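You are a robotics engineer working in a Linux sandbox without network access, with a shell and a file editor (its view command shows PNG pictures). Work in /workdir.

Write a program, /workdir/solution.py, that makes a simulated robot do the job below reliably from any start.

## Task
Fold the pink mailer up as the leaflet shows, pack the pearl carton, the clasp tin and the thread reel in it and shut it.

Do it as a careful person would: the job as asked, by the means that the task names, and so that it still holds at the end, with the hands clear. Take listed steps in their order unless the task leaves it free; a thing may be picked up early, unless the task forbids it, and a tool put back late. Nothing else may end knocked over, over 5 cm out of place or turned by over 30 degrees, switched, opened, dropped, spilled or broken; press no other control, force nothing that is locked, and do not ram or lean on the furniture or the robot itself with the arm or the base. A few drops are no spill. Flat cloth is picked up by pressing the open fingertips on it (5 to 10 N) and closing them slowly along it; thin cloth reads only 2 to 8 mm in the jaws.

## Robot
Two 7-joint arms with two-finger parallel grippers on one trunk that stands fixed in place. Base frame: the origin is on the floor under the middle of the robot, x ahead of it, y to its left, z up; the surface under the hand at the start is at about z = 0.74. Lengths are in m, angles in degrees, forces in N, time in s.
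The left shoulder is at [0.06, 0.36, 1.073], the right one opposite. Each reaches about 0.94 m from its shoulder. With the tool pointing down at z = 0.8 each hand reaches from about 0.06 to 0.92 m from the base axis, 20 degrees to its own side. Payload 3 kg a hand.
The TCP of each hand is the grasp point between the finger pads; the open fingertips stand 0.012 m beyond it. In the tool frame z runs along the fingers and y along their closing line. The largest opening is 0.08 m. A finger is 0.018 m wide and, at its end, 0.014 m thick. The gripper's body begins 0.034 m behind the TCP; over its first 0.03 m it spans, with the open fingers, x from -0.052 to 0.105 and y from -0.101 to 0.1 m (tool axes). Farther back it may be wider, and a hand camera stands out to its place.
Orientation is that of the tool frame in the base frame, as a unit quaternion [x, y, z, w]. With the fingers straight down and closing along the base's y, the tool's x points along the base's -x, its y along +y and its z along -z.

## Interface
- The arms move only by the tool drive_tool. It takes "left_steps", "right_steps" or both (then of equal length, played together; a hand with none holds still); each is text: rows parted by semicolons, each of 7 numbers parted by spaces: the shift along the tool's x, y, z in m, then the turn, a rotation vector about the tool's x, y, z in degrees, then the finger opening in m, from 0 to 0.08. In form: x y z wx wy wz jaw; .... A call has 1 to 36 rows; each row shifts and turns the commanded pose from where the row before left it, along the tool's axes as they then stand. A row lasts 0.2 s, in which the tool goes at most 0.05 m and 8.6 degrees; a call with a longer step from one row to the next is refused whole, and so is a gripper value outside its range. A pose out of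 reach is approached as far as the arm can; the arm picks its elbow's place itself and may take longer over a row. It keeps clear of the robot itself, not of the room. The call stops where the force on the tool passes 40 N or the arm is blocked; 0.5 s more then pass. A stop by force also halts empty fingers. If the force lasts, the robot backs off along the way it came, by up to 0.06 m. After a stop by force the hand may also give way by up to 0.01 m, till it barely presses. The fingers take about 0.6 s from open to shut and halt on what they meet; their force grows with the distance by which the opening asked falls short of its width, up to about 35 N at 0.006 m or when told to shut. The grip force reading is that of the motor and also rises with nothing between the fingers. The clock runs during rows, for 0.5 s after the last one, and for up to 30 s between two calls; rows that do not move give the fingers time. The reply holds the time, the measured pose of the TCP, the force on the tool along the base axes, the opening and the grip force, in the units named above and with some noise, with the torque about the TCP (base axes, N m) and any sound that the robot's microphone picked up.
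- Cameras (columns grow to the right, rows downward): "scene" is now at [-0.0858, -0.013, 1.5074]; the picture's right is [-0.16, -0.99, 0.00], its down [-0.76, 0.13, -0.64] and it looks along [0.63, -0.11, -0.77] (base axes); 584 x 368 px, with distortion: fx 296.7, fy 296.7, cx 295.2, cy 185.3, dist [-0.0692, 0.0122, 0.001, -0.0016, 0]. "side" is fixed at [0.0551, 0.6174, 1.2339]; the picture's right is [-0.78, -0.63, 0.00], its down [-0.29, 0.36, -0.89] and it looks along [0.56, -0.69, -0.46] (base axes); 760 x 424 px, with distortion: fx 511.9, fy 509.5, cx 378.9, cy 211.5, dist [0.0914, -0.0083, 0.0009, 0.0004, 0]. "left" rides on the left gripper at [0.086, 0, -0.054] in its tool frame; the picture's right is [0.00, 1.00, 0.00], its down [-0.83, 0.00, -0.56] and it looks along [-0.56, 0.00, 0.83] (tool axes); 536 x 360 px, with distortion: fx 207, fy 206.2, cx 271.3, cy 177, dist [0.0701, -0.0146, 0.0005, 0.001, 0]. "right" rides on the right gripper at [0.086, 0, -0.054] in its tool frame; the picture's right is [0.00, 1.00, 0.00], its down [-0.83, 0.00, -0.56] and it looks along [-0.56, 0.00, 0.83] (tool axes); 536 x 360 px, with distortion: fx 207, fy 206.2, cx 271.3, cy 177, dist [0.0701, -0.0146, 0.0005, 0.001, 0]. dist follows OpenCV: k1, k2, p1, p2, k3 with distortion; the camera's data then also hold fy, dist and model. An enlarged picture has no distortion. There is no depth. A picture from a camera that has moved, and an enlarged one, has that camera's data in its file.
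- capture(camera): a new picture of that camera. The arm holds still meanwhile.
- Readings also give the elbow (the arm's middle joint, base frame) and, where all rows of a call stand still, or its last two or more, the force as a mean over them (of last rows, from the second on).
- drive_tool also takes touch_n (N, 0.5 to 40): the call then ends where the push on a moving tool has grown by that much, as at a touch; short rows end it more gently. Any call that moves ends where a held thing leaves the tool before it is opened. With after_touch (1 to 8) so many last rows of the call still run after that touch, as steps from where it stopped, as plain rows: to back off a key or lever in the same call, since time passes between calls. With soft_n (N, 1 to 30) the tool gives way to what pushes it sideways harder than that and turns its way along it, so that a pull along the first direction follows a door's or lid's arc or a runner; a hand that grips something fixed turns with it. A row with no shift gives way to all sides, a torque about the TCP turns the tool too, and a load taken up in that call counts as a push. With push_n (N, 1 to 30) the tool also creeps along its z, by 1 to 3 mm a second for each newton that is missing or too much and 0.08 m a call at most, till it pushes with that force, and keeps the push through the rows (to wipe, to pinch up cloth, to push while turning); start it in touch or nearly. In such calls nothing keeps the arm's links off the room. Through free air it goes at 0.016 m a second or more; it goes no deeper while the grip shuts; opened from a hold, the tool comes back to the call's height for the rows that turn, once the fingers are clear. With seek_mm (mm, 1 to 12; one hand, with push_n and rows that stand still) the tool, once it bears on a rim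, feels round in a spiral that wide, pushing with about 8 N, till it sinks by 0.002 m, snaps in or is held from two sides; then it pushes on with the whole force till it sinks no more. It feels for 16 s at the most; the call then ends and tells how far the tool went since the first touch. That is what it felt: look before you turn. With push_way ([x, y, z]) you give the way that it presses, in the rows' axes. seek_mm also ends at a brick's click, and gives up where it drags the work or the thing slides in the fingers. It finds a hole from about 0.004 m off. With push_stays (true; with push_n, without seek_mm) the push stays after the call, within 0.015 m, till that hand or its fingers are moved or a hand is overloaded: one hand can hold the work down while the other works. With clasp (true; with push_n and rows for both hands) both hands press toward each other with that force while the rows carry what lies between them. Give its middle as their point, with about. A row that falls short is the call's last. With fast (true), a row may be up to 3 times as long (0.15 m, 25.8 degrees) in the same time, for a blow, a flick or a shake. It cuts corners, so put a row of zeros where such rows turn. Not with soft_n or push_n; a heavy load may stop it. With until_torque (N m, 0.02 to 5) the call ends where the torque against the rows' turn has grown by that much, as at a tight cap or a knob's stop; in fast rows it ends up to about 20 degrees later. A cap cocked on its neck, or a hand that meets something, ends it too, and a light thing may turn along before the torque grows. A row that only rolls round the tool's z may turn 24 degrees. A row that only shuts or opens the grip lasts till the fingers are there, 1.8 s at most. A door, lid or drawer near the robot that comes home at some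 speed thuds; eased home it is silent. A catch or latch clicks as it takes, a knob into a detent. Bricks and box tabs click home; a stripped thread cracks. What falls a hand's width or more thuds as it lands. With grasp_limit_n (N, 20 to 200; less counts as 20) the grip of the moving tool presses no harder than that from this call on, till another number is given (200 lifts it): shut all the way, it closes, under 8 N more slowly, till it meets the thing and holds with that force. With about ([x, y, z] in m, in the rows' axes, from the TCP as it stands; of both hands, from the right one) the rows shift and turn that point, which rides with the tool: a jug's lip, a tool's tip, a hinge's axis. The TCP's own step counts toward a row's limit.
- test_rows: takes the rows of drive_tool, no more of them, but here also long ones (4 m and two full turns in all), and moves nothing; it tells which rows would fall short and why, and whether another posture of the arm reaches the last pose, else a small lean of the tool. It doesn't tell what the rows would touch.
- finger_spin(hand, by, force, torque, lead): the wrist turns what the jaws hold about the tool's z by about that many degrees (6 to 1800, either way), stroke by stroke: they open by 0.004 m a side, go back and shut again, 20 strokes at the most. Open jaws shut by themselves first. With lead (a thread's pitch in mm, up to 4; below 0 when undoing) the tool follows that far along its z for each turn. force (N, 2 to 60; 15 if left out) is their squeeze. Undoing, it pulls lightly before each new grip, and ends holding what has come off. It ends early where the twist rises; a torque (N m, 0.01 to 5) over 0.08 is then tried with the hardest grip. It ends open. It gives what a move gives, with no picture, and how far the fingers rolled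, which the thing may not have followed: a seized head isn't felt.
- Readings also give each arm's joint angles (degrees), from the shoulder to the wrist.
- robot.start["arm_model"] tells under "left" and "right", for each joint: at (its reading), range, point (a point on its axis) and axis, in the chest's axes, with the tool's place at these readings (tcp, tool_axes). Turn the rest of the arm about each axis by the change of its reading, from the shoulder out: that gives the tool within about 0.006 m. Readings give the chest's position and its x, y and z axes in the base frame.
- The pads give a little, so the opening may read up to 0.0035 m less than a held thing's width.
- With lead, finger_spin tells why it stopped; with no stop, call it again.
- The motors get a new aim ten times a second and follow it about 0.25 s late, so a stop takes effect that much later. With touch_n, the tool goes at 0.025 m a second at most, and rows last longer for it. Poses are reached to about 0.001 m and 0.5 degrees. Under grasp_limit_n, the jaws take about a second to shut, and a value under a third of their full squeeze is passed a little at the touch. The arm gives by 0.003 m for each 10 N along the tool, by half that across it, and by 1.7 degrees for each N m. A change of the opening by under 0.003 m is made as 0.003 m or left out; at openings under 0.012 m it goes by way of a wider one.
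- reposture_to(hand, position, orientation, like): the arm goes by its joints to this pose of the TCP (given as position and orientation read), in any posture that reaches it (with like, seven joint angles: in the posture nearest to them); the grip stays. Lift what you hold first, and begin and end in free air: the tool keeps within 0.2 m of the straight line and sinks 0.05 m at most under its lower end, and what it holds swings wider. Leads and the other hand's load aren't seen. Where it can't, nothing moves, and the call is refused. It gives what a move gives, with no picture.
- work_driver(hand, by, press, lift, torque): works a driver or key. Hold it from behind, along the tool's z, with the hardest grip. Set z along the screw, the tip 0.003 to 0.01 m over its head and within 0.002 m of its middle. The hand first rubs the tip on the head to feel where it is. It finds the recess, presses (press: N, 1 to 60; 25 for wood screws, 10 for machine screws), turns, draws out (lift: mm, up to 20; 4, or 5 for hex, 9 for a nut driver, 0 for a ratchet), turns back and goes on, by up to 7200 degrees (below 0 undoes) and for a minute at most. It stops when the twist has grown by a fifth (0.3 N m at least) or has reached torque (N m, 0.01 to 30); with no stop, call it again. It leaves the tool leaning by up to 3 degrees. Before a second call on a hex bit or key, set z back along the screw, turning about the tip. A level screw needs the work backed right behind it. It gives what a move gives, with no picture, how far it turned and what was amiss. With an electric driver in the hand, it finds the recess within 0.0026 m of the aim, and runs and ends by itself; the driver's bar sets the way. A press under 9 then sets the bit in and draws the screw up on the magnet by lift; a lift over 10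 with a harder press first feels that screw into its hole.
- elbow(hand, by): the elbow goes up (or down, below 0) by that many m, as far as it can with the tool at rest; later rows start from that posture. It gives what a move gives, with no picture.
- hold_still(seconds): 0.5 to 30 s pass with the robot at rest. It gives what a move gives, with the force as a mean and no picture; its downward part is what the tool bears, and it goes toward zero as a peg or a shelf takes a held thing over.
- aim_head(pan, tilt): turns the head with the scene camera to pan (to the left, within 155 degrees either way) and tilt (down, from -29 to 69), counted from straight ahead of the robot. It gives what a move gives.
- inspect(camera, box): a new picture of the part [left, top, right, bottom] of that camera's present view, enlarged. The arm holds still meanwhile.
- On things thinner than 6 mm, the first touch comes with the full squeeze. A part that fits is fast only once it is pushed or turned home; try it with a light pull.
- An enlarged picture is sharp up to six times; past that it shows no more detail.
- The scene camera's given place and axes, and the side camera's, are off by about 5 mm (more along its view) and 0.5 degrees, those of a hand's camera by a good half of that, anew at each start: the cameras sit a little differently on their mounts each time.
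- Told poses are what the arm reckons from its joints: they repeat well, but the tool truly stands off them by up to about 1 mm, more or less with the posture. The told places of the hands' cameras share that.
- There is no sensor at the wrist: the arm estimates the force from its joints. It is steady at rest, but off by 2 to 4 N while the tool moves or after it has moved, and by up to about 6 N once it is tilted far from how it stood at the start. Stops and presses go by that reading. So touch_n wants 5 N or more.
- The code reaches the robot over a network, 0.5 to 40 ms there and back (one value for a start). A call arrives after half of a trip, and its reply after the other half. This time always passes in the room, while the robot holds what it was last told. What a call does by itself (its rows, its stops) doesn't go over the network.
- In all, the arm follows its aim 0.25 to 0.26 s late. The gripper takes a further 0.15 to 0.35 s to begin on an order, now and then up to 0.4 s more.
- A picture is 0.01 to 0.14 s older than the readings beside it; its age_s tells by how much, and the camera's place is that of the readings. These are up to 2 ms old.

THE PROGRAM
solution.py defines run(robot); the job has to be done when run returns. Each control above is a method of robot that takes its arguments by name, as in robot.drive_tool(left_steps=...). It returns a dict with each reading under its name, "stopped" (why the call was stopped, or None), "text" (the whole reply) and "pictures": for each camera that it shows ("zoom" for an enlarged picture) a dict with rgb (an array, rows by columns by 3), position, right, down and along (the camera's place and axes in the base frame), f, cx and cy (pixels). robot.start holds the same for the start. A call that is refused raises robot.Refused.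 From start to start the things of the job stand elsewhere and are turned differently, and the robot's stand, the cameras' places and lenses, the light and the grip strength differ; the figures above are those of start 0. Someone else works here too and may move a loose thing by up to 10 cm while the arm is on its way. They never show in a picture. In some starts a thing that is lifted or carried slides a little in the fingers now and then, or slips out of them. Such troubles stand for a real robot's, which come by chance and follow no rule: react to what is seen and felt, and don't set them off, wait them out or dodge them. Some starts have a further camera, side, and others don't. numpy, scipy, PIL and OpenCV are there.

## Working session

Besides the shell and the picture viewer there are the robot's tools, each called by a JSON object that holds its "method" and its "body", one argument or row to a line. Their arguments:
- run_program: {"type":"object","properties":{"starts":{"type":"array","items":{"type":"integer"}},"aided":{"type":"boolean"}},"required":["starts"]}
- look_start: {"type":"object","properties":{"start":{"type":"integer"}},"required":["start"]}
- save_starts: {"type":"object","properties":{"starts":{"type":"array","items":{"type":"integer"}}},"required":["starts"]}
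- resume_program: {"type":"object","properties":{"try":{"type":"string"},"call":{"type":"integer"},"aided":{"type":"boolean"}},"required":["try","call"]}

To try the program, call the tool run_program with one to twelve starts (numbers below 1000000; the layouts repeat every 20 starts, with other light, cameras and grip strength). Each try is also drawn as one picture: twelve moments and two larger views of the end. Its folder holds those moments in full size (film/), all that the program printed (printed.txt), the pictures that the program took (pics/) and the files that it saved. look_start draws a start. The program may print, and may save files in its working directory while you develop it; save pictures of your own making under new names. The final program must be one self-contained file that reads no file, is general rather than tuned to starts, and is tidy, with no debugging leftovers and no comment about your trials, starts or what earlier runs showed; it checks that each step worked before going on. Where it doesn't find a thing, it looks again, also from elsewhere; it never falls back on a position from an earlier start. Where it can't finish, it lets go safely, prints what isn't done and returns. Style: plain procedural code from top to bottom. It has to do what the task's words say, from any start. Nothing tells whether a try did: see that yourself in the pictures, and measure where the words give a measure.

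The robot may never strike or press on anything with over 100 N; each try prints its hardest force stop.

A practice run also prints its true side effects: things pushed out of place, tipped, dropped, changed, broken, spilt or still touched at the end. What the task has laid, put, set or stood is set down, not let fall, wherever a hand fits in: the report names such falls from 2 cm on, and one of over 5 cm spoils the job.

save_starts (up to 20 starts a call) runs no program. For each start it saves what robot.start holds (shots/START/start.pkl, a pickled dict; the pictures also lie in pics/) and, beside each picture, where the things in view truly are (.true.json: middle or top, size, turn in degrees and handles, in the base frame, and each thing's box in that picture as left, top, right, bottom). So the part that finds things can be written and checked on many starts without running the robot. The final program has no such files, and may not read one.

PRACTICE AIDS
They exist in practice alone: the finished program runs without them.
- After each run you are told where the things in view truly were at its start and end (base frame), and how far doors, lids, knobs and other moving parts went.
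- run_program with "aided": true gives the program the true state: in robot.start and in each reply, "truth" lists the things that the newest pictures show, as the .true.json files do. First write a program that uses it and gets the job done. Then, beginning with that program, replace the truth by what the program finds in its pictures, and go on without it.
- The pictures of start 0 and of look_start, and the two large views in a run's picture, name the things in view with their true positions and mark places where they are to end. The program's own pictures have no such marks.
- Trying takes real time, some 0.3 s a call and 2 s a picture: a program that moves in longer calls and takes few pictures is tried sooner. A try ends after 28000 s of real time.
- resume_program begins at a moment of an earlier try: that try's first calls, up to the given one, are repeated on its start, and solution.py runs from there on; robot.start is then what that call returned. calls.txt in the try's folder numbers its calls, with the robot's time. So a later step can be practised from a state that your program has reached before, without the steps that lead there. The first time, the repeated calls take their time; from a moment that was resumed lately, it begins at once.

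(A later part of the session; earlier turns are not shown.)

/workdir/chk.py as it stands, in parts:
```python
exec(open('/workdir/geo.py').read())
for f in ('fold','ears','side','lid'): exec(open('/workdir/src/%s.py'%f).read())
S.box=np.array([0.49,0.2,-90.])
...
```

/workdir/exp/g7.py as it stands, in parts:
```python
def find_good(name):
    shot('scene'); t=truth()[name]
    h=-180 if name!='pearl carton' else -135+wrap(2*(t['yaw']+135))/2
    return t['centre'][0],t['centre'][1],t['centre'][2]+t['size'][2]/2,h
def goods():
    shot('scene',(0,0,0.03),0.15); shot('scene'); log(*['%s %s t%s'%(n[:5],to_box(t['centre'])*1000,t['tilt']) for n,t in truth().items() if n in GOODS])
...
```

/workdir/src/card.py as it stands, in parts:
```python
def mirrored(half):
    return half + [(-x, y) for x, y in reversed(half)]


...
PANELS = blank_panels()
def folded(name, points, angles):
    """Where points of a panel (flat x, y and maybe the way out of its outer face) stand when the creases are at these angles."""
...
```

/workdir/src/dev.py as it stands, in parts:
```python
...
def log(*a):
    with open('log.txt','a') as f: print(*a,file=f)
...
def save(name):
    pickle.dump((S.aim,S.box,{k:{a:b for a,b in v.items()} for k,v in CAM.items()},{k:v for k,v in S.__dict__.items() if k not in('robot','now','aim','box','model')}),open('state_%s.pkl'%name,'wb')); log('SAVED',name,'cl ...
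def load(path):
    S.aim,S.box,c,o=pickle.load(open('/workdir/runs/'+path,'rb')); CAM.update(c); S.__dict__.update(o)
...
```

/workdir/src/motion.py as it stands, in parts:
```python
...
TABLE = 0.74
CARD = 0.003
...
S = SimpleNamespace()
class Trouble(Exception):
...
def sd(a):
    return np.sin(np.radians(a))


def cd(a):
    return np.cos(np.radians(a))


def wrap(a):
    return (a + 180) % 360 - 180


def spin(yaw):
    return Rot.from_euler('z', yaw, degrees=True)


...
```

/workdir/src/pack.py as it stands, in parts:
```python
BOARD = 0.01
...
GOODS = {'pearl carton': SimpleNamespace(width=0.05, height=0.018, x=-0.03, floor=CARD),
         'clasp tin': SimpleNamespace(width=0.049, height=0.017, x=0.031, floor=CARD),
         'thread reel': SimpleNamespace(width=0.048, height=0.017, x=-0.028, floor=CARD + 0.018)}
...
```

```bash
cd /workdir && cat > src/sight.py <<'E'

PINK = 0.17
MOUNT_ERROR = {'scene': [0.005, 0.005, 0.008] + [0.009] * 3, 'right': [0.003, 0.003, 0.005] + [0.005] * 3}


def view_of(camera, picture):
    return SimpleNamespace(camera=camera, rgb=cv2.GaussianBlur(picture['rgb'].astype(np.float32), (0, 0), 0.7),
                           position=np.array(picture['position']), axes=np.array([picture[k] for k in ('right', 'down', 'along')]),
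                           f=np.array([picture['f'], picture.get('fy', picture['f'])]), c=np.array([picture['cx'], picture['cy']]),
                           dist=picture.get('dist', [0] * 5))


def project(view, points, mounts=None):
    """Pixels of points of the base frame, allowing for how the camera truly sits on its mount."""
    mount = (mounts or S.mounts)[view.camera]
    local = ((points - view.position) @ view.axes.T - mount[:3]) @ Rot.from_rotvec(mount[3:]).as_matrix()
    x, y = np.moveaxis(np.clip(local[..., :2] / np.maximum(local[..., 2:], 0.01), -1.7, 1.7), -1, 0)
    k1, k2, p1, p2, k3 = view.dist
    r2 = x * x + y * y
    gain = 1 + r2 * (k1 + r2 * (k2 + r2 * k3))
    bent = np.stack([x * gain + 2 * p1 * x * y + p2 * (r2 + 2 * x * x), y * gain + p1 * (r2 + 2 * y * y) + 2 * p2 * x * y], -1)
    return bent * view.f + view.c


def look(camera, around=None, radius=0.0):
    """A new picture; of the scene camera, the part round a point is enlarged."""
    if around is None:
        return view_of(camera, S.robot.capture(camera=camera)['pictures'][camera])
    height, width = S.scene.rgb.shape[:2]
    middle = project(S.scene, np.array(around))
    half = S.scene.f[0] * radius / np.linalg.norm(around - S.scene.position) * np.array([1, 0.8])
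    box = np.clip([*middle - half, *middle + half], 0, [width, height] * 2)
    return view_of(camera, S.robot.inspect(camera=camera, box=[int(v) for v in box])['pictures']['zoom'])


def sample(image, pixels):
    return cv2.remap(image, *np.moveaxis(pixels.astype(np.float32), -1, 0), cv2.INTER_LINEAR)


def from_above(view, low, high, z, step):
    """The picture laid on a level plane: its colours, and the place of each of them."""
    grid = np.stack(np.meshgrid(np.arange(low[0], high[0], step), np.arange(low[1], high[1], step), z, indexing='ij'), -1)[:, :, 0]
    return sample(view.rgb, project(view, grid)), grid


def pinkness(rgb):
    r, g, b = np.moveaxis(np.log(rgb + 12), -1, 0)
    return np.minimum(r + b - 2 * g, 2 * (r - g))


def largest(mask):
    count, labels, stats, _ = cv2.connectedComponentsWithStats(mask.astype(np.uint8), connectivity=4)
    return labels == (1 + stats[1:, cv2.CC_STAT_AREA].argmax() if count > 1 else 1)


def placed(box, points):
    return spin(box[2]).apply(points) + [box[0], box[1], TABLE]


def seen_faces(view, box, angles):
    """For each panel, the outline of the face that is turned to the camera, in the terms of `folded`."""
    faces = {}
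    for name, (*_, outline) in PANELS.items():
        point, beyond = placed(box, folded(name, [(*outline[0], 0), (*outline[0], 1)], angles))
        faces[name] = np.c_[outline, np.full(len(outline), np.sign((beyond - point) @ (view.position - point)) * CARD / 2)]
    return faces


def pixels_of(view, flat, box, angles, mounts=None):
    return project(view, placed(box, np.vstack([folded(name, points, angles) for name, points in flat.items()])), mounts)


def shadow(view, box, angles):
    """The pixels that the mailer would cover."""
    mask = np.zeros(view.rgb.shape[:2], np.uint8)
    for name, face in seen_faces(view, box, angles).items():
        cv2.fillPoly(mask, [np.round(pixels_of(view, {name: face}, box, angles)).astype(np.int32)], 1)
    return mask


def rim_of(view, box, angles, reach):
    """Points on the mailer's outline in this view, and where the pink truly ends across the outline at each of them."""
    flat, ahead = {}, {}
    for name, face in seen_faces(view, box, angles).items():
        sides = [(a, b - a, np.linalg.norm(b - a)) for a, b in zip(face, np.roll(face, -1, 0))]
        points = np.array([(a + d * s / n, d / n) for a, d, n in sides for s in np.arange(0.004, n - 0.003, 0.005)])
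        flat[name], ahead[name] = points[:, 0], points[:, 0] + 0.001 * points[:, 1]
    pixels = pixels_of(view, flat, box, angles)
    across = (pixels_of(view, ahead, box, angles) - pixels) @ [[0, 1], [-1, 0]]
    across /= np.linalg.norm(across, axis=1, keepdims=True) + 1e-9
    scale = view.f[0] / ((placed(box, [0, 0, 0.03]) - view.position) @ view.axes[2])
    profile = lambda image, steps: sample(image, pixels[:, None] + across[:, None] * steps[:, None] * scale)
    mask = shadow(view, box, angles).astype(np.float32)
    clearance = np.arange(0.003, 0.0081, 0.001)
    across *= np.where(profile(mask, clearance).sum(1) > profile(mask, -clearance).sum(1), -1, 1)[:, None]
    steps = np.arange(-reach - 0.004, reach + 0.0041, 0.0005)
    colours = profile(view.rgb, steps)
    tint = cv2.blur(colours @ np.float32([1, -2, 1]), (3, 1))
    drop = np.maximum(tint[:, 5:-9] - tint[:, 9:-5], 0)
    pink = pinkness(colours) > PINK
    best = (drop * (pink[:, :-14] & ~pink[:, 14:])).argmax(1)
    weight = drop ** 2 * (np.abs(np.arange(drop.shape[1]) - best[:, None]) <= 4)
    offset = weight @ steps[7:-7] / (weight.sum(1) + 1e-9)
    outer = (profile(mask, clearance).max(1) < 0.5) & (colours.min((1, 2)) > 0)
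    found = outer & (best > 0)
    return SimpleNamespace(view=view, flat=flat, outer=outer, found=found, across=across / scale,
                           edge=pixels + across * offset[:, None] * scale)


def misfit_of(rim, box, angles, mounts=None):
    return ((pixels_of(rim.view, rim.flat, box, angles, mounts) - rim.edge) * rim.across).sum(1)[rim.found]


def fit(views, box, angles, loose=(), cameras=(), reaches=(0.02, 0.012, 0.006, 0.003)):
    """Bring the mailer's outline on to the pink: its place, the loose creases and the mounts of these cameras are fitted."""
    def unpack(x):
        mounts = {name: x[len(x) - 6 * k - 6:][:6] * MOUNT_ERROR[name] for k, name in enumerate(cameras)}
        return box + x[:3] * (0.01, 0.01, 3), {**angles, **{n: angles.get(n, 0) + 10 * v for n, v in zip(loose, x[3:])}}, {**S.mounts, **mounts}

    def misfit(x, rims, give):
        errors = np.concatenate([misfit_of(rim, *unpack(x)) for rim in rims]) / give
        return np.r_[errors / np.sqrt(1 + errors ** 2), x * np.r_[[0.01] * 3, [0.2] * len(loose), [1] * 6 * len(cameras)]]
    x = np.zeros(3 + len(loose) + 6 * len(cameras))
    for reach in reaches:
        rims = [rim_of(view, *unpack(x)[:2], reach) for view in views]
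        x = least_squares(misfit, x, args=(rims, reach / 3), max_nfev=12).x
        S.mounts = unpack(x)[2]
    box, angles, _ = unpack(x)
    share = min((np.abs(misfit_of(rim, box, angles)) < 0.002).sum() / max(rim.outer.sum(), 1) for rim in rims)
    return box, angles, share


def search_blank(view):
    """Where on the table the flat blank lies, roughly."""
    step, half = 0.006, 48
    rgb, grid = from_above(view, (0, -0.55), (1.1, 0.8), TABLE + CARD, step)
    pink = cv2.morphologyEx((pinkness(rgb) > PINK).astype(np.float32), cv2.MORPH_OPEN, np.ones((3, 3)))
    best = (-np.inf, None)
    for yaw in range(-180, 180, 4):
        stencil = np.zeros((2 * half + 1,) * 2, np.float32)
        for *_, outline in PANELS.values():
            corners = spin(yaw).apply(np.c_[outline, np.zeros(len(outline))])[:, 1::-1]
            cv2.fillPoly(stencil, [np.round(corners / step + half).astype(np.int32)], 1)
        score = cv2.filter2D(pink, -1, stencil - 0.5 * cv2.dilate(stencil, np.ones((7, 7))), borderType=cv2.BORDER_CONSTANT)
        if score.max() > best[0]:
            best = score.max(), np.array([*grid.reshape(-1, 3)[score.argmax(), :2], yaw])
    return best[1]


def find_edge(view):
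    """How far ahead the table's front edge runs: where, coming from the table, its white ends."""
    rgb, grid = from_above(view, (0.15, -0.3), (0.52, 0.45), TABLE, 0.002)
    light = np.log(rgb.min(2) + 12)
    rise = np.clip(light[3:] - light[:-3], 0, 0.25).mean(1)
    row = np.flatnonzero(rise > 0.5 * rise.max())[-1]
    row += rise[row - 3:row + 1].argmax() - 3
    return grid[row, 0, 0] + 0.003


def find_board(view):
    """The places that the board with the goods takes up."""
    rgb, grid = from_above(view, (S.edge + 0.005, -0.5), (S.edge + 0.5, 0.3), TABLE + BOARD, 0.003)
    r, g, b = np.moveaxis(np.log(rgb + 12), -1, 0)
    yellow = g - b
    board = largest(cv2.morphologyEx((yellow > np.median(yellow) + 0.1).astype(np.uint8), cv2.MORPH_OPEN, np.ones((3, 3))))
    if not 0.012 < board.sum() * 0.003 ** 2 < 0.05:
        return None
    return grid[board][:, :2]
E
cat > vis.py <<'E'
import pickle,json,glob,time,sys
for f in ('motion','card','pack','sight'): exec(open('/workdir/src/%s.py'%f).read())
np.set_printoptions(precision=1,suppress=True,linewidth=200)
from PIL import Image
def pic(path,cam):
    j=json.load(open(path.replace('.png','.json'))); j['rgb']=np.array(Image.open(path).convert('RGB')); return view_of(cam,j)
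def zero(): S.mounts={k:np.zeros(6) for k in MOUNT_ERROR}
def true(s):
    T={}
    for f in glob.glob(f'/workdir/shots/{s}/pics/*.true.json'):
        j=json.load(open(f))
        for t in (j['things'] if isinstance(j,dict) else j): T[t['name']]=t
    return T
def draw(view,box,angles,name,k=1):
    im=cv2.resize(view.rgb.clip(0,255).astype(np.uint8),None,fx=k,fy=k,interpolation=cv2.INTER_CUBIC); rim=rim_of(view,box,angles,0.004)
    for p,f in zip(pixels_of(view,rim.flat,box,angles)[rim.outer],rim.found[rim.outer]): cv2.circle(im,tuple(np.round((p+0.5)*k-0.5).astype(int)),1,(0,160,0) if f else (0,0,255),-1)
    Image.fromarray(im).save(name)
zero()
E
cat > /tmp/a.py <<'E'
exec(open('/workdir/vis.py').read())
for s in range(20):
    st=pickle.load(open(f'/workdir/shots/{s}/start.pkl','rb')); v=view_of('scene',st['pictures']['scene']); T=true(s); m=T['pink mailer']; tb=np.array([*m['centre'][:2],m['yaw']])
    t=time.time(); b0=search_blank(v); b,a,sh=fit([v],b0,{}); t=time.time()-t
    S.edge=find_edge(v); B=find_board(v)
    rgb,grid=from_above(v,(S.edge+0.02,-0.1),(S.edge+0.4,0.4),0.743,0.004); p=pinkness(rgb)
    print(s,(b-tb)*[1000,1000,1],'%.2f %.1fs'%(sh,t),'edge %.3f'%(S.edge-(b-tb)[0]),'board',None if B is None else (len(B),B.mean(0).round(2).tolist(),B[:,1].max().round(2)),'pink %.2f table %.2f'%(np.median(p[p>PINK]),np.median(p[p<PINK])))
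E
python3 /tmp/a.py
```

```text
0 [ 8.  -4.6 -0.5] 0.80 0.5s edge 0.293 board None pink 0.32 table -0.00
1 [ 8.9 -1.5 -0.6] 0.71 0.4s edge 0.294 board None pink 0.29 table -0.04
2 [ 3.7 -0.7  0.3] 0.79 0.4s edge 0.393 board None pink 0.36 table 0.02
3 [ 1.7 13.6 -0.7] 0.72 0.4s edge 0.293 board None pink 0.28 table -0.02
4 [-2.4  5.6  0.5] 0.79 0.4s edge 0.291 board None pink 0.31 table 0.00
5 [17.8 -6.6 -0.8] 0.54 0.5s edge 0.337 board None pink 0.35 table 0.00
6 [ -0.3 -13.5   0.9] 0.78 0.4s edge 0.297 board None pink 0.32 table -0.01
7 [ 5.4 -9.8 -0.2] 0.90 0.4s edge 0.294 board None pink 0.31 table 0.03
8 [1.9 7.3 0.7] 0.76 0.4s edge 0.391 board None pink 0.28 table -0.01
9 [ 5.3  1.  -0.1] 0.80 0.4s edge 0.344 board (1852, [0.5, -0.22], np.float64(-0.16)) pink 0.23 table -0.05
10 [-9.3 -2.3 -0. ] 0.83 0.4s edge 0.394 board None pink 0.33 table -0.02
11 [4.7 4.7 0.5] 0.77 0.4s edge 0.244 board None pink 0.27 table -0.06
12 [-3.7 -6.5  0.4] 0.67 0.4s edge 0.397 board None pink 0.30 table -0.02
13 [2.4 0.9 0.3] 0.84 0.4s edge 0.243 board (1929, [0.35, -0.36], np.float64(-0.21)) pink 0.28 table -0.03
14 [11.6 15.4 -0.4] 0.69 0.5s edge 0.291 board (1335, [0.48, -0.27], np.float64(-0.15)) pink 0.25 table -0.05
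15 [ 2.2 -5.7  0.3] 0.86 0.4s edge 0.245 board None pink 0.34 table -0.01
16 [-6.8  0.9 -0.2] 0.62 0.4s edge 0.298 board (1676, [0.39, -0.24], np.float64(-0.1)) pink 0.34 table -0.00
17 [ 1.5 -3.3 -0.1] 0.76 0.4s edge 0.395 board None pink 0.33 table 0.00
18 [-2.4 -1.2 -0.2] 0.80 0.4s edge 0.397 board (1743, [0.48, -0.28], np.float64(-0.12)) pink 0.25 table -0.02
19 [ 4.9  1.4 -0.2] 0.86 0.4s edge 0.294 board None pink 0.35 table 0.01
```

```bash
cd /workdir && cat > /tmp/a.py <<'E'
exec(open('/workdir/vis.py').read())
rows=[]
for s in range(20):
    st=pickle.load(open(f'/workdir/shots/{s}/start.pkl','rb')); v=view_of('scene',st['pictures']['scene']); S.edge=find_edge(v)
    rgb, grid = from_above(v, (S.edge + 0.005, -0.5), (S.edge + 0.5, 0.3), TABLE + BOARD, 0.003)
    r, g, b = np.moveaxis(np.log(rgb + 12), -1, 0); y=g-b; y-=np.median(y)
    y2=(r+g)/2-b; y2-=np.median(y2)
    rows.append(np.hstack([rgb[::-1,::-1],np.repeat(((y[::-1,::-1]+0.05)*1000).clip(0,255)[...,None],3,2)])[:165,:534])
im=np.vstack([np.hstack(rows[i:i+4]) for i in range(0,20,4)]).astype(np.uint8); Image.fromarray(im).resize((1700,657)).save('/workdir/pics/b.png')
E
python3 /tmp/a.py
```

```text
(no output)
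```

View /workdir/pics/b.png

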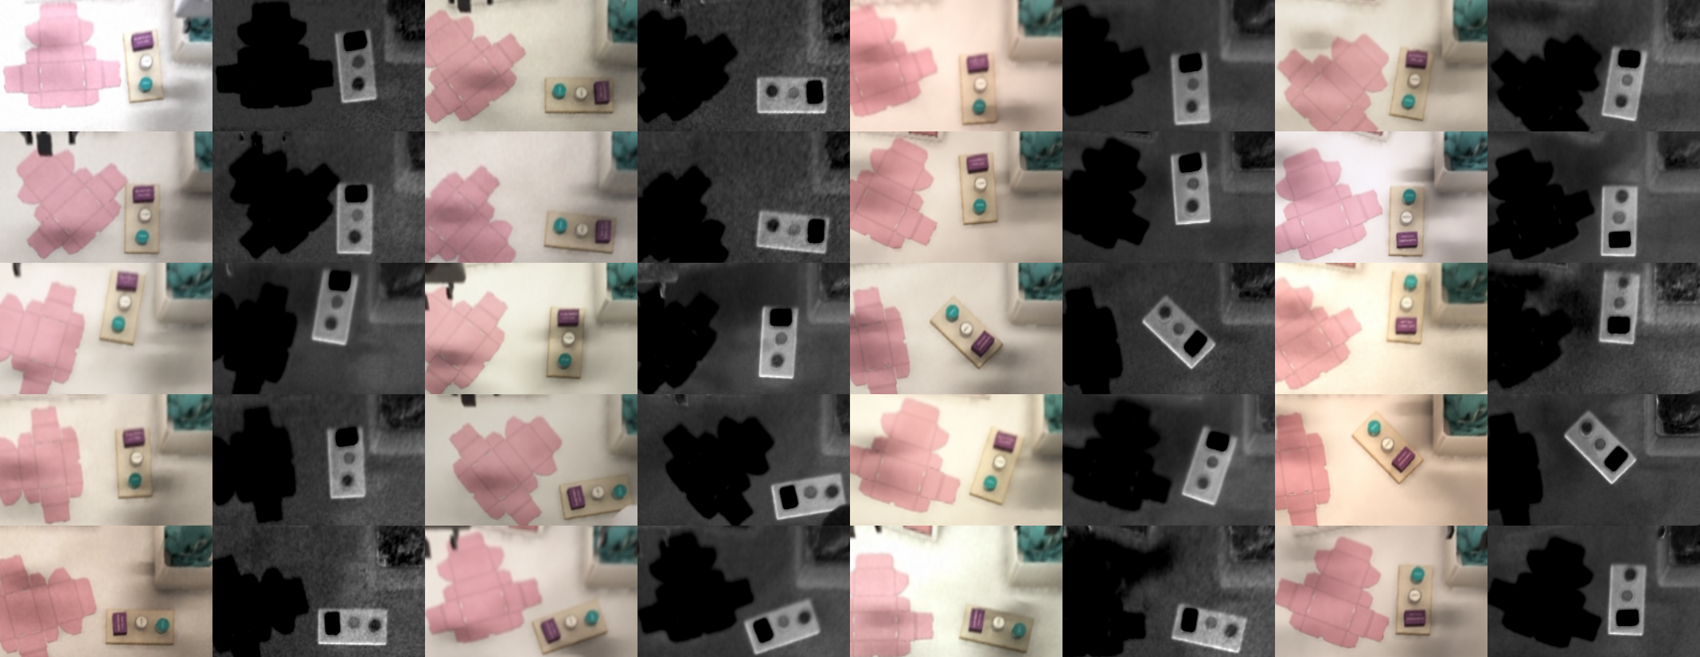

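```bash
cd /workdir && python3 - <<'E'
s=open('src/sight.py').read()
a=s.index('def search_blank'); b=s.index('def find_edge'); c=s.index('def find_board')
s=s[:a]+'''def match(mask, grid, outlines, yaws, margin):
    """The place and heading at which these outlines cover most of a mask, with least of it just outside them; and how well."""
    step = grid[0, 1, 1] - grid[0, 0, 1]
    half, wide = int((max(np.abs(o).max() for o in outlines) * 1.2 + margin) / step), 2 * round(margin / step) + 1
    best = (None, -np.inf)
    for yaw in yaws:
        stencil = np.zeros((2 * half + 1,) * 2, np.float32)
        for outline in outlines:
            corners = spin(yaw).apply(np.c_[outline, np.zeros(len(outline))])[:, 1::-1]
            cv2.fillPoly(stencil, [np.round(16 * (corners / step + half)).astype(np.int32)], 1, shift=4)
        kernel = (2 * stencil - cv2.dilate(stencil, cv2.getStructuringElement(cv2.MORPH_ELLIPSE, (wide, wide)))) / stencil.sum()
        score = cv2.filter2D(mask.astype(np.float32), -1, kernel, borderType=cv2.BORDER_CONSTANT)
        if score.max() > best[1]:
            best = np.array([*grid.reshape(-1, 3)[score.argmax(), :2], yaw]), score.max()
    return best


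def search_blank(view):
    """Where on the table the flat blank lies, roughly."""
    rgb, grid = from_above(view, (0, -0.55), (1.1, 0.8), TABLE + CARD, 0.006)
    return match(pinkness(rgb) > PINK, grid, [panel[3] for panel in PANELS.values()], range(-180, 180, 4), 0.018)[0]


'''+s[b:c]+'''def find_board(view):
    """Points all over the board with the goods."""
    rgb, grid = from_above(view, (S.edge + 0.005, -0.55), (S.edge + 0.55, 0.3), TABLE + BOARD, 0.004)
    r, g, b = np.moveaxis(np.log(rgb + 12), -1, 0)
    place, score = match(g - b > 0.06, grid, [mirrored([(0.065, -0.13), (0.065, 0.13)])], range(0, 180, 4), 0.012)
    if score < 0.35:
        raise Trouble('the board with the goods is not to be seen')
    return placed(place, [(x, y, 0) for x in np.linspace(-0.065, 0.065, 8) for y in np.linspace(-0.13, 0.13, 15)])[:, :2]
'''
s=s.replace('''def view_of(camera, picture):
    return SimpleNamespace(camera=camera, rgb=cv2.GaussianBlur(picture['rgb'].astype(np.float32), (0, 0), 0.7),
                           position''','''def view_of(camera, picture):
    """A picture with its camera's data; its colours are balanced so that the white table is grey."""
    rgb = cv2.GaussianBlur(picture['rgb'].astype(np.float32), (0, 0), 0.7)
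    low, high = np.percentile(rgb[..., 1], (80, 97))
    white = np.median(rgb[(rgb[..., 1] >= low) & (rgb[..., 1] <= high)], axis=0)
    return SimpleNamespace(camera=camera, rgb=rgb * (white[1] / white),
                           position''').replace("PINK = 0.17","PINK = 0.15")
open('src/sight.py','w').write(s)
E
cat > /tmp/a.py <<'E'
exec(open('/workdir/vis.py').read())
m0=match
def match(*a):
    r=m0(*a); S.sc=r[1]; return r
for s in range(20):
    st=pickle.load(open(f'/workdir/shots/{s}/start.pkl','rb')); v=view_of('scene',st['pictures']['scene']); T=true(s); m=T['pink mailer']; tb=np.array([*m['centre'][:2],m['yaw']])
    b0=search_blank(v); sc=S.sc; b,a,sh=fit([v],b0,{})
    S.edge=find_edge(v); B=find_board(v)
    rgb,grid=from_above(v,(S.edge+0.02,-0.1),(S.edge+0.4,0.4),0.743,0.004); p=pinkness(rgb)
    lim=lambda x0,x1: max([-1,*B[(B[:,0]>x0)&(B[:,0]<x1),1]])
    X=max(0.48,S.edge+0.13)
    print(s,'%.2f %.2f'%(sc,sh),'edge %.3f'%(S.edge-(b-tb)[0]),'board %.2f'%S.sc,(B.mean(0)-T['clasp tin']['centre'][:2])*1000,'lims %.2f %.2f %.2f'%(lim(0,S.edge+0.16),lim(X-0.07,X+0.07),lim(0,1)),'pink %.2f table %.2f'%(np.median(p[p>PINK]),np.median(p[p<PINK])))
E
python3 /tmp/a.py
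```

```text
0 0.94 0.78 edge 0.293 board 0.51 [-3.  0.] lims -0.19 -0.18 -0.16 pink 0.32 table -0.00
1 0.96 0.70 edge 0.294 board 0.68 [ 1. -4.] lims -0.16 -0.16 -0.16 pink 0.28 table -0.07
2 0.91 0.85 edge 0.394 board 0.68 [-3.  5.] lims -0.12 -0.12 -0.11 pink 0.28 table -0.10
3 0.93 0.74 edge 0.293 board 0.71 [-5. 17.] lims -0.13 -0.14 -0.13 pink 0.28 table -0.04
4 0.94 0.83 edge 0.292 board 0.67 [-9.  9.] lims -0.17 -0.17 -0.17 pink 0.26 table -0.08
5 0.95 0.47 edge 0.336 board 0.68 [  9. -11.] lims -0.15 -0.15 -0.15 pink 0.30 table -0.07
6 0.94 0.82 edge 0.297 board 0.68 [-1. -6.] lims -0.13 -0.13 -0.11 pink 0.31 table -0.02
7 0.94 0.89 edge 0.294 board 0.70 [  4. -13.] lims -0.13 -0.13 -0.13 pink 0.28 table -0.02
8 0.95 0.68 edge 0.391 board 0.69 [-4. 11.] lims -1.00 -0.13 -0.08 pink 0.25 table -0.07
9 0.91 0.81 edge 0.343 board 0.68 [2. 8.] lims -0.16 -0.16 -0.16 pink 0.25 table -0.07
10 0.94 0.77 edge 0.393 board 0.67 [-11.  -5.] lims -0.13 -0.08 0.00 pink 0.33 table -0.04
11 0.92 0.73 edge 0.244 board 0.66 [-1. -1.] lims -1.00 -0.12 -0.12 pink 0.28 table -0.13
12 0.90 0.60 edge 0.396 board 0.68 [-4.  4.] lims -0.15 -0.15 -0.13 pink 0.27 table -0.08
13 0.95 0.84 edge 0.243 board 0.65 [-5. -2.] lims -0.21 -0.26 -0.21 pink 0.29 table -0.05
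14 0.95 0.65 edge 0.290 board 0.68 [ 5. 16.] lims -0.15 -0.15 -0.15 pink 0.28 table -0.07
15 0.94 0.87 edge 0.245 board 0.67 [ 2. -8.] lims -0.17 -0.03 0.01 pink 0.32 table -0.04
16 0.93 0.61 edge 0.298 board 0.70 [-14.   6.] lims -0.10 -0.10 -0.10 pink 0.32 table -0.04
17 0.91 0.82 edge 0.395 board 0.71 [-11.  -2.] lims -0.10 -0.10 -0.10 pink 0.27 table -0.07
18 0.90 0.84 edge 0.397 board 0.75 [-34. -76.] lims -0.19 -0.19 -0.19 pink 0.25 table -0.05
19 0.94 0.87 edge 0.294 board 0.69 [ 1. -2.] lims -0.16 -0.16 -0.16 pink 0.33 table -0.02
```

```bash
cd /workdir && python3 - <<'E'
s=open('src/sight.py').read()
a=s.index('def view_of'); b=s.index('def project')
s=s[:a]+'''def view_of(camera, picture):
    """A picture with its camera's data; its colours are balanced so that the white table is grey."""
    view = SimpleNamespace(camera=camera, rgb=cv2.GaussianBlur(picture['rgb'].astype(np.float32), (0, 0), 0.7),
                           position=np.array(picture['position']), axes=np.array([picture[k] for k in ('right', 'down', 'along')]),
                           f=np.array([picture['f'], picture.get('fy', picture['f'])]), c=np.array([picture['cx'], picture['cy']]),
                           dist=picture.get('dist', [0] * 5))
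    table = from_above(view, (0.4, -0.35), (0.7, 0.52), TABLE, 0.005)[0].reshape(-1, 3)
    table = table[table.min(1) > 0]
    white = np.median(table[table[:, 1] >= np.percentile(table[:, 1], 75)], axis=0) if len(table) else np.ones(3)
    view.rgb *= white[1] / white
    return view


'''+s[b:]
open('src/sight.py','w').write(s)
E
python3 /tmp/a.py | cut -c1-100
```

```text
0 0.94 0.78 edge 0.293 board 0.44 [-3.  0.] lims -0.19 -0.18 -0.16 pink 0.32 table 0.00
1 0.96 0.71 edge 0.293 board 0.68 [ 1. -4.] lims -0.16 -0.16 -0.16 pink 0.33 table -0.00
2 0.94 0.78 edge 0.393 board 0.66 [-3.  5.] lims -0.12 -0.12 -0.11 pink 0.34 table -0.00
3 0.94 0.76 edge 0.292 board 0.72 [-9. 17.] lims -0.13 -0.14 -0.13 pink 0.30 table 0.00
4 0.96 0.83 edge 0.292 board 0.66 [-9.  9.] lims -0.17 -0.17 -0.17 pink 0.31 table 0.00
5 0.95 0.53 edge 0.337 board 0.67 [  9. -11.] lims -0.15 -0.15 -0.15 pink 0.35 table -0.00
6 0.94 0.85 edge 0.297 board 0.69 [-1. -6.] lims -0.13 -0.13 -0.11 pink 0.32 table -0.00
7 0.94 0.89 edge 0.294 board 0.71 [  0. -13.] lims -0.13 -0.13 -0.13 pink 0.28 table -0.00
8 0.96 0.69 edge 0.391 board 0.70 [-4. 11.] lims -1.00 -0.13 -0.08 pink 0.28 table -0.01
9 0.92 0.81 edge 0.343 board 0.69 [2. 8.] lims -0.15 -0.15 -0.15 pink 0.28 table -0.00
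10 0.94 0.80 edge 0.394 board 0.67 [-11.  -5.] lims -0.13 -0.08 0.00 pink 0.35 table -0.01
11 0.94 0.68 edge 0.243 board 0.75 [ -29. -225.] lims -1.00 -0.29 -0.29 pink 0.33 table 0.01
12 0.93 0.51 edge 0.397 board 0.67 [-4.  4.] lims -0.14 -0.14 -0.14 pink 0.33 table 0.00
13 0.95 0.83 edge 0.242 board 0.66 [-5. -2.] lims -0.21 -0.26 -0.21 pink 0.31 table -0.00
14 0.96 0.57 edge 0.290 board 0.68 [ 5. 16.] lims -0.15 -0.15 -0.15 pink 0.30 table -0.00
15 0.95 0.84 edge 0.245 board 0.66 [ 2. -8.] lims -0.17 -0.03 0.01 pink 0.36 table 0.01
16 0.94 0.61 edge 0.298 board 0.71 [-14.   6.] lims -0.10 -0.10 -0.10 pink 0.35 table 0.01
17 0.94 0.77 edge 0.396 board 0.67 [-11.  -2.] lims -0.10 -0.10 -0.10 pink 0.33 table 0.00
18 0.92 0.81 edge 0.397 board 0.79 [-50. -84.] lims -0.21 -0.21 -0.21 pink 0.28 table 0.00
19 0.94 0.86 edge 0.294 board 0.69 [ 1. -2.] lims -0.16 -0.16 -0.16 pink 0.35 table 0.00
```

```bash
cd /workdir && python3 - <<'E'
s=open('src/sight.py').read()
a=s.index('def find_board')
s=s[:a]+'''def find_good(view, name, low=(0.25, -0.55), high=(0.95, 0.1), step=0.003):
    """The middle and heading of a good's top, or None."""
    good = GOODS[name]
    rgb, grid = from_above(view, low, high, TABLE + BOARD + good.height, step)
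    r, g, b = np.moveaxis(np.log(rgb + 12), -1, 0)
    if name == 'pearl carton':
        mask = cv2.morphologyEx((np.minimum(r, b) - g > 0.2).astype(np.uint8), cv2.MORPH_CLOSE, np.ones((int(0.015 / step),) * 2))
        place, score = match(mask, grid, [mirrored([(0.0375, -0.025), (0.0375, 0.025)])], range(0, 180, 3), 0.008)
    else:
        disc = [(good.width / 2 * cd(a), good.width / 2 * sd(a)) for a in range(0, 360, 10)]
        place, score = match(g - r > 0.25, grid, [disc], [0], 0.008)
    S.score = score
    return place if score > 0.55 else None


def find_board(view):
    """Points all over the board, on which the goods stand in a row."""
    carton, reel = (find_good(view, name) for name in ('pearl carton', 'thread reel'))
    if carton is None or reel is None:
        raise Trouble('the goods are not to be seen')
    place = [*(carton + reel)[:2] / 2, np.degrees(np.arctan2(*(carton - reel)[1::-1]))]
    return placed(place, [(x, y, 0) for x in np.linspace(-0.135, 0.135, 15) for y in np.linspace(-0.07, 0.07, 8)])[:, :2]
'''
open('src/sight.py','w').write(s)
E
cat > /tmp/a.py <<'E'
exec(open('/workdir/vis.py').read())
tiles=[]
for s in range(20):
    st=pickle.load(open(f'/workdir/shots/{s}/start.pkl','rb')); v=view_of('scene',st['pictures']['scene']); T=true(s); o=[]
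    for n in ('pearl carton','thread reel'):
        p=find_good(v,n); o.append('%.2f'%S.score)
        if p is not None: o.append(str(((p[:2]-T[n]['centre'][:2])*1000).round())+(' %d'%(wrap(2*(p[2]-T[n]['yaw']))/2) if 'cart' in n else ''))
    print(s,*o,end=' | ' if s%2==0 else '\n')
    v=view_of('right',st['pictures']['right']); c=np.array(T['clasp tin']['centre'][:2])
    tiles.append(from_above(v,c-0.11,c+0.1101,0.767,0.001)[0][::-1,::-1][:220,:220])
Image.fromarray(np.vstack([np.hstack(tiles[i:i+7]) for i in (0,7)]).clip(0,255).astype(np.uint8)).save('/workdir/pics/b.png')
E
python3 /tmp/a.py
```

```text
0 0.88 [ 0. -7.] -1 0.89 [ 0. -5.] | 1 0.77 [-9.  1.] -5 0.91 [ 2. -3.]
2 0.76 [-4. -6.] -7 0.83 [ 0. -4.] | 3 0.74 [-8.  8.] 5 0.89 [-3. 11.]
4 0.85 [-8.  3.] -3 0.91 [-4.  5.] | 5 0.83 [-1. -9.] 1 0.92 [  7. -12.]
6 0.84 [-4. -5.] 7 0.92 [  3. -10.] | 7 0.86 [  4. -11.] -3 0.86 [ 3. -7.]
8 0.74 [-3. -1.] 6 0.93 [1. 5.] | 9 0.81 [ 1. -3.] 0 0.87 [8. 1.]
10 0.87 [-15.  -2.] 4 0.89 [-9. -4.] | 11 0.76 [ 2. -1.] 1 0.84 [4. 4.]
12 0.77 [-8.  3.] 9 0.86 [-1. -4.] | 13 0.83 [-2.  1.] 5 0.88 [ 0. -2.]
14 0.67 [5. 8.] -15 0.89 [ 8. 10.] | 15 0.86 [-1. -3.] 6 0.89 [-1. -4.]
16 0.81 [-15.   5.] -3 0.83 [-8.  6.] | 17 0.75 [-6. -2.] 7 0.82 [-4. -3.]
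18 0.72 [-10.  -3.] 9 0.84 [-1. -4.] | 19 0.85 [1. 0.] -2 0.92 [3. 1.]
```

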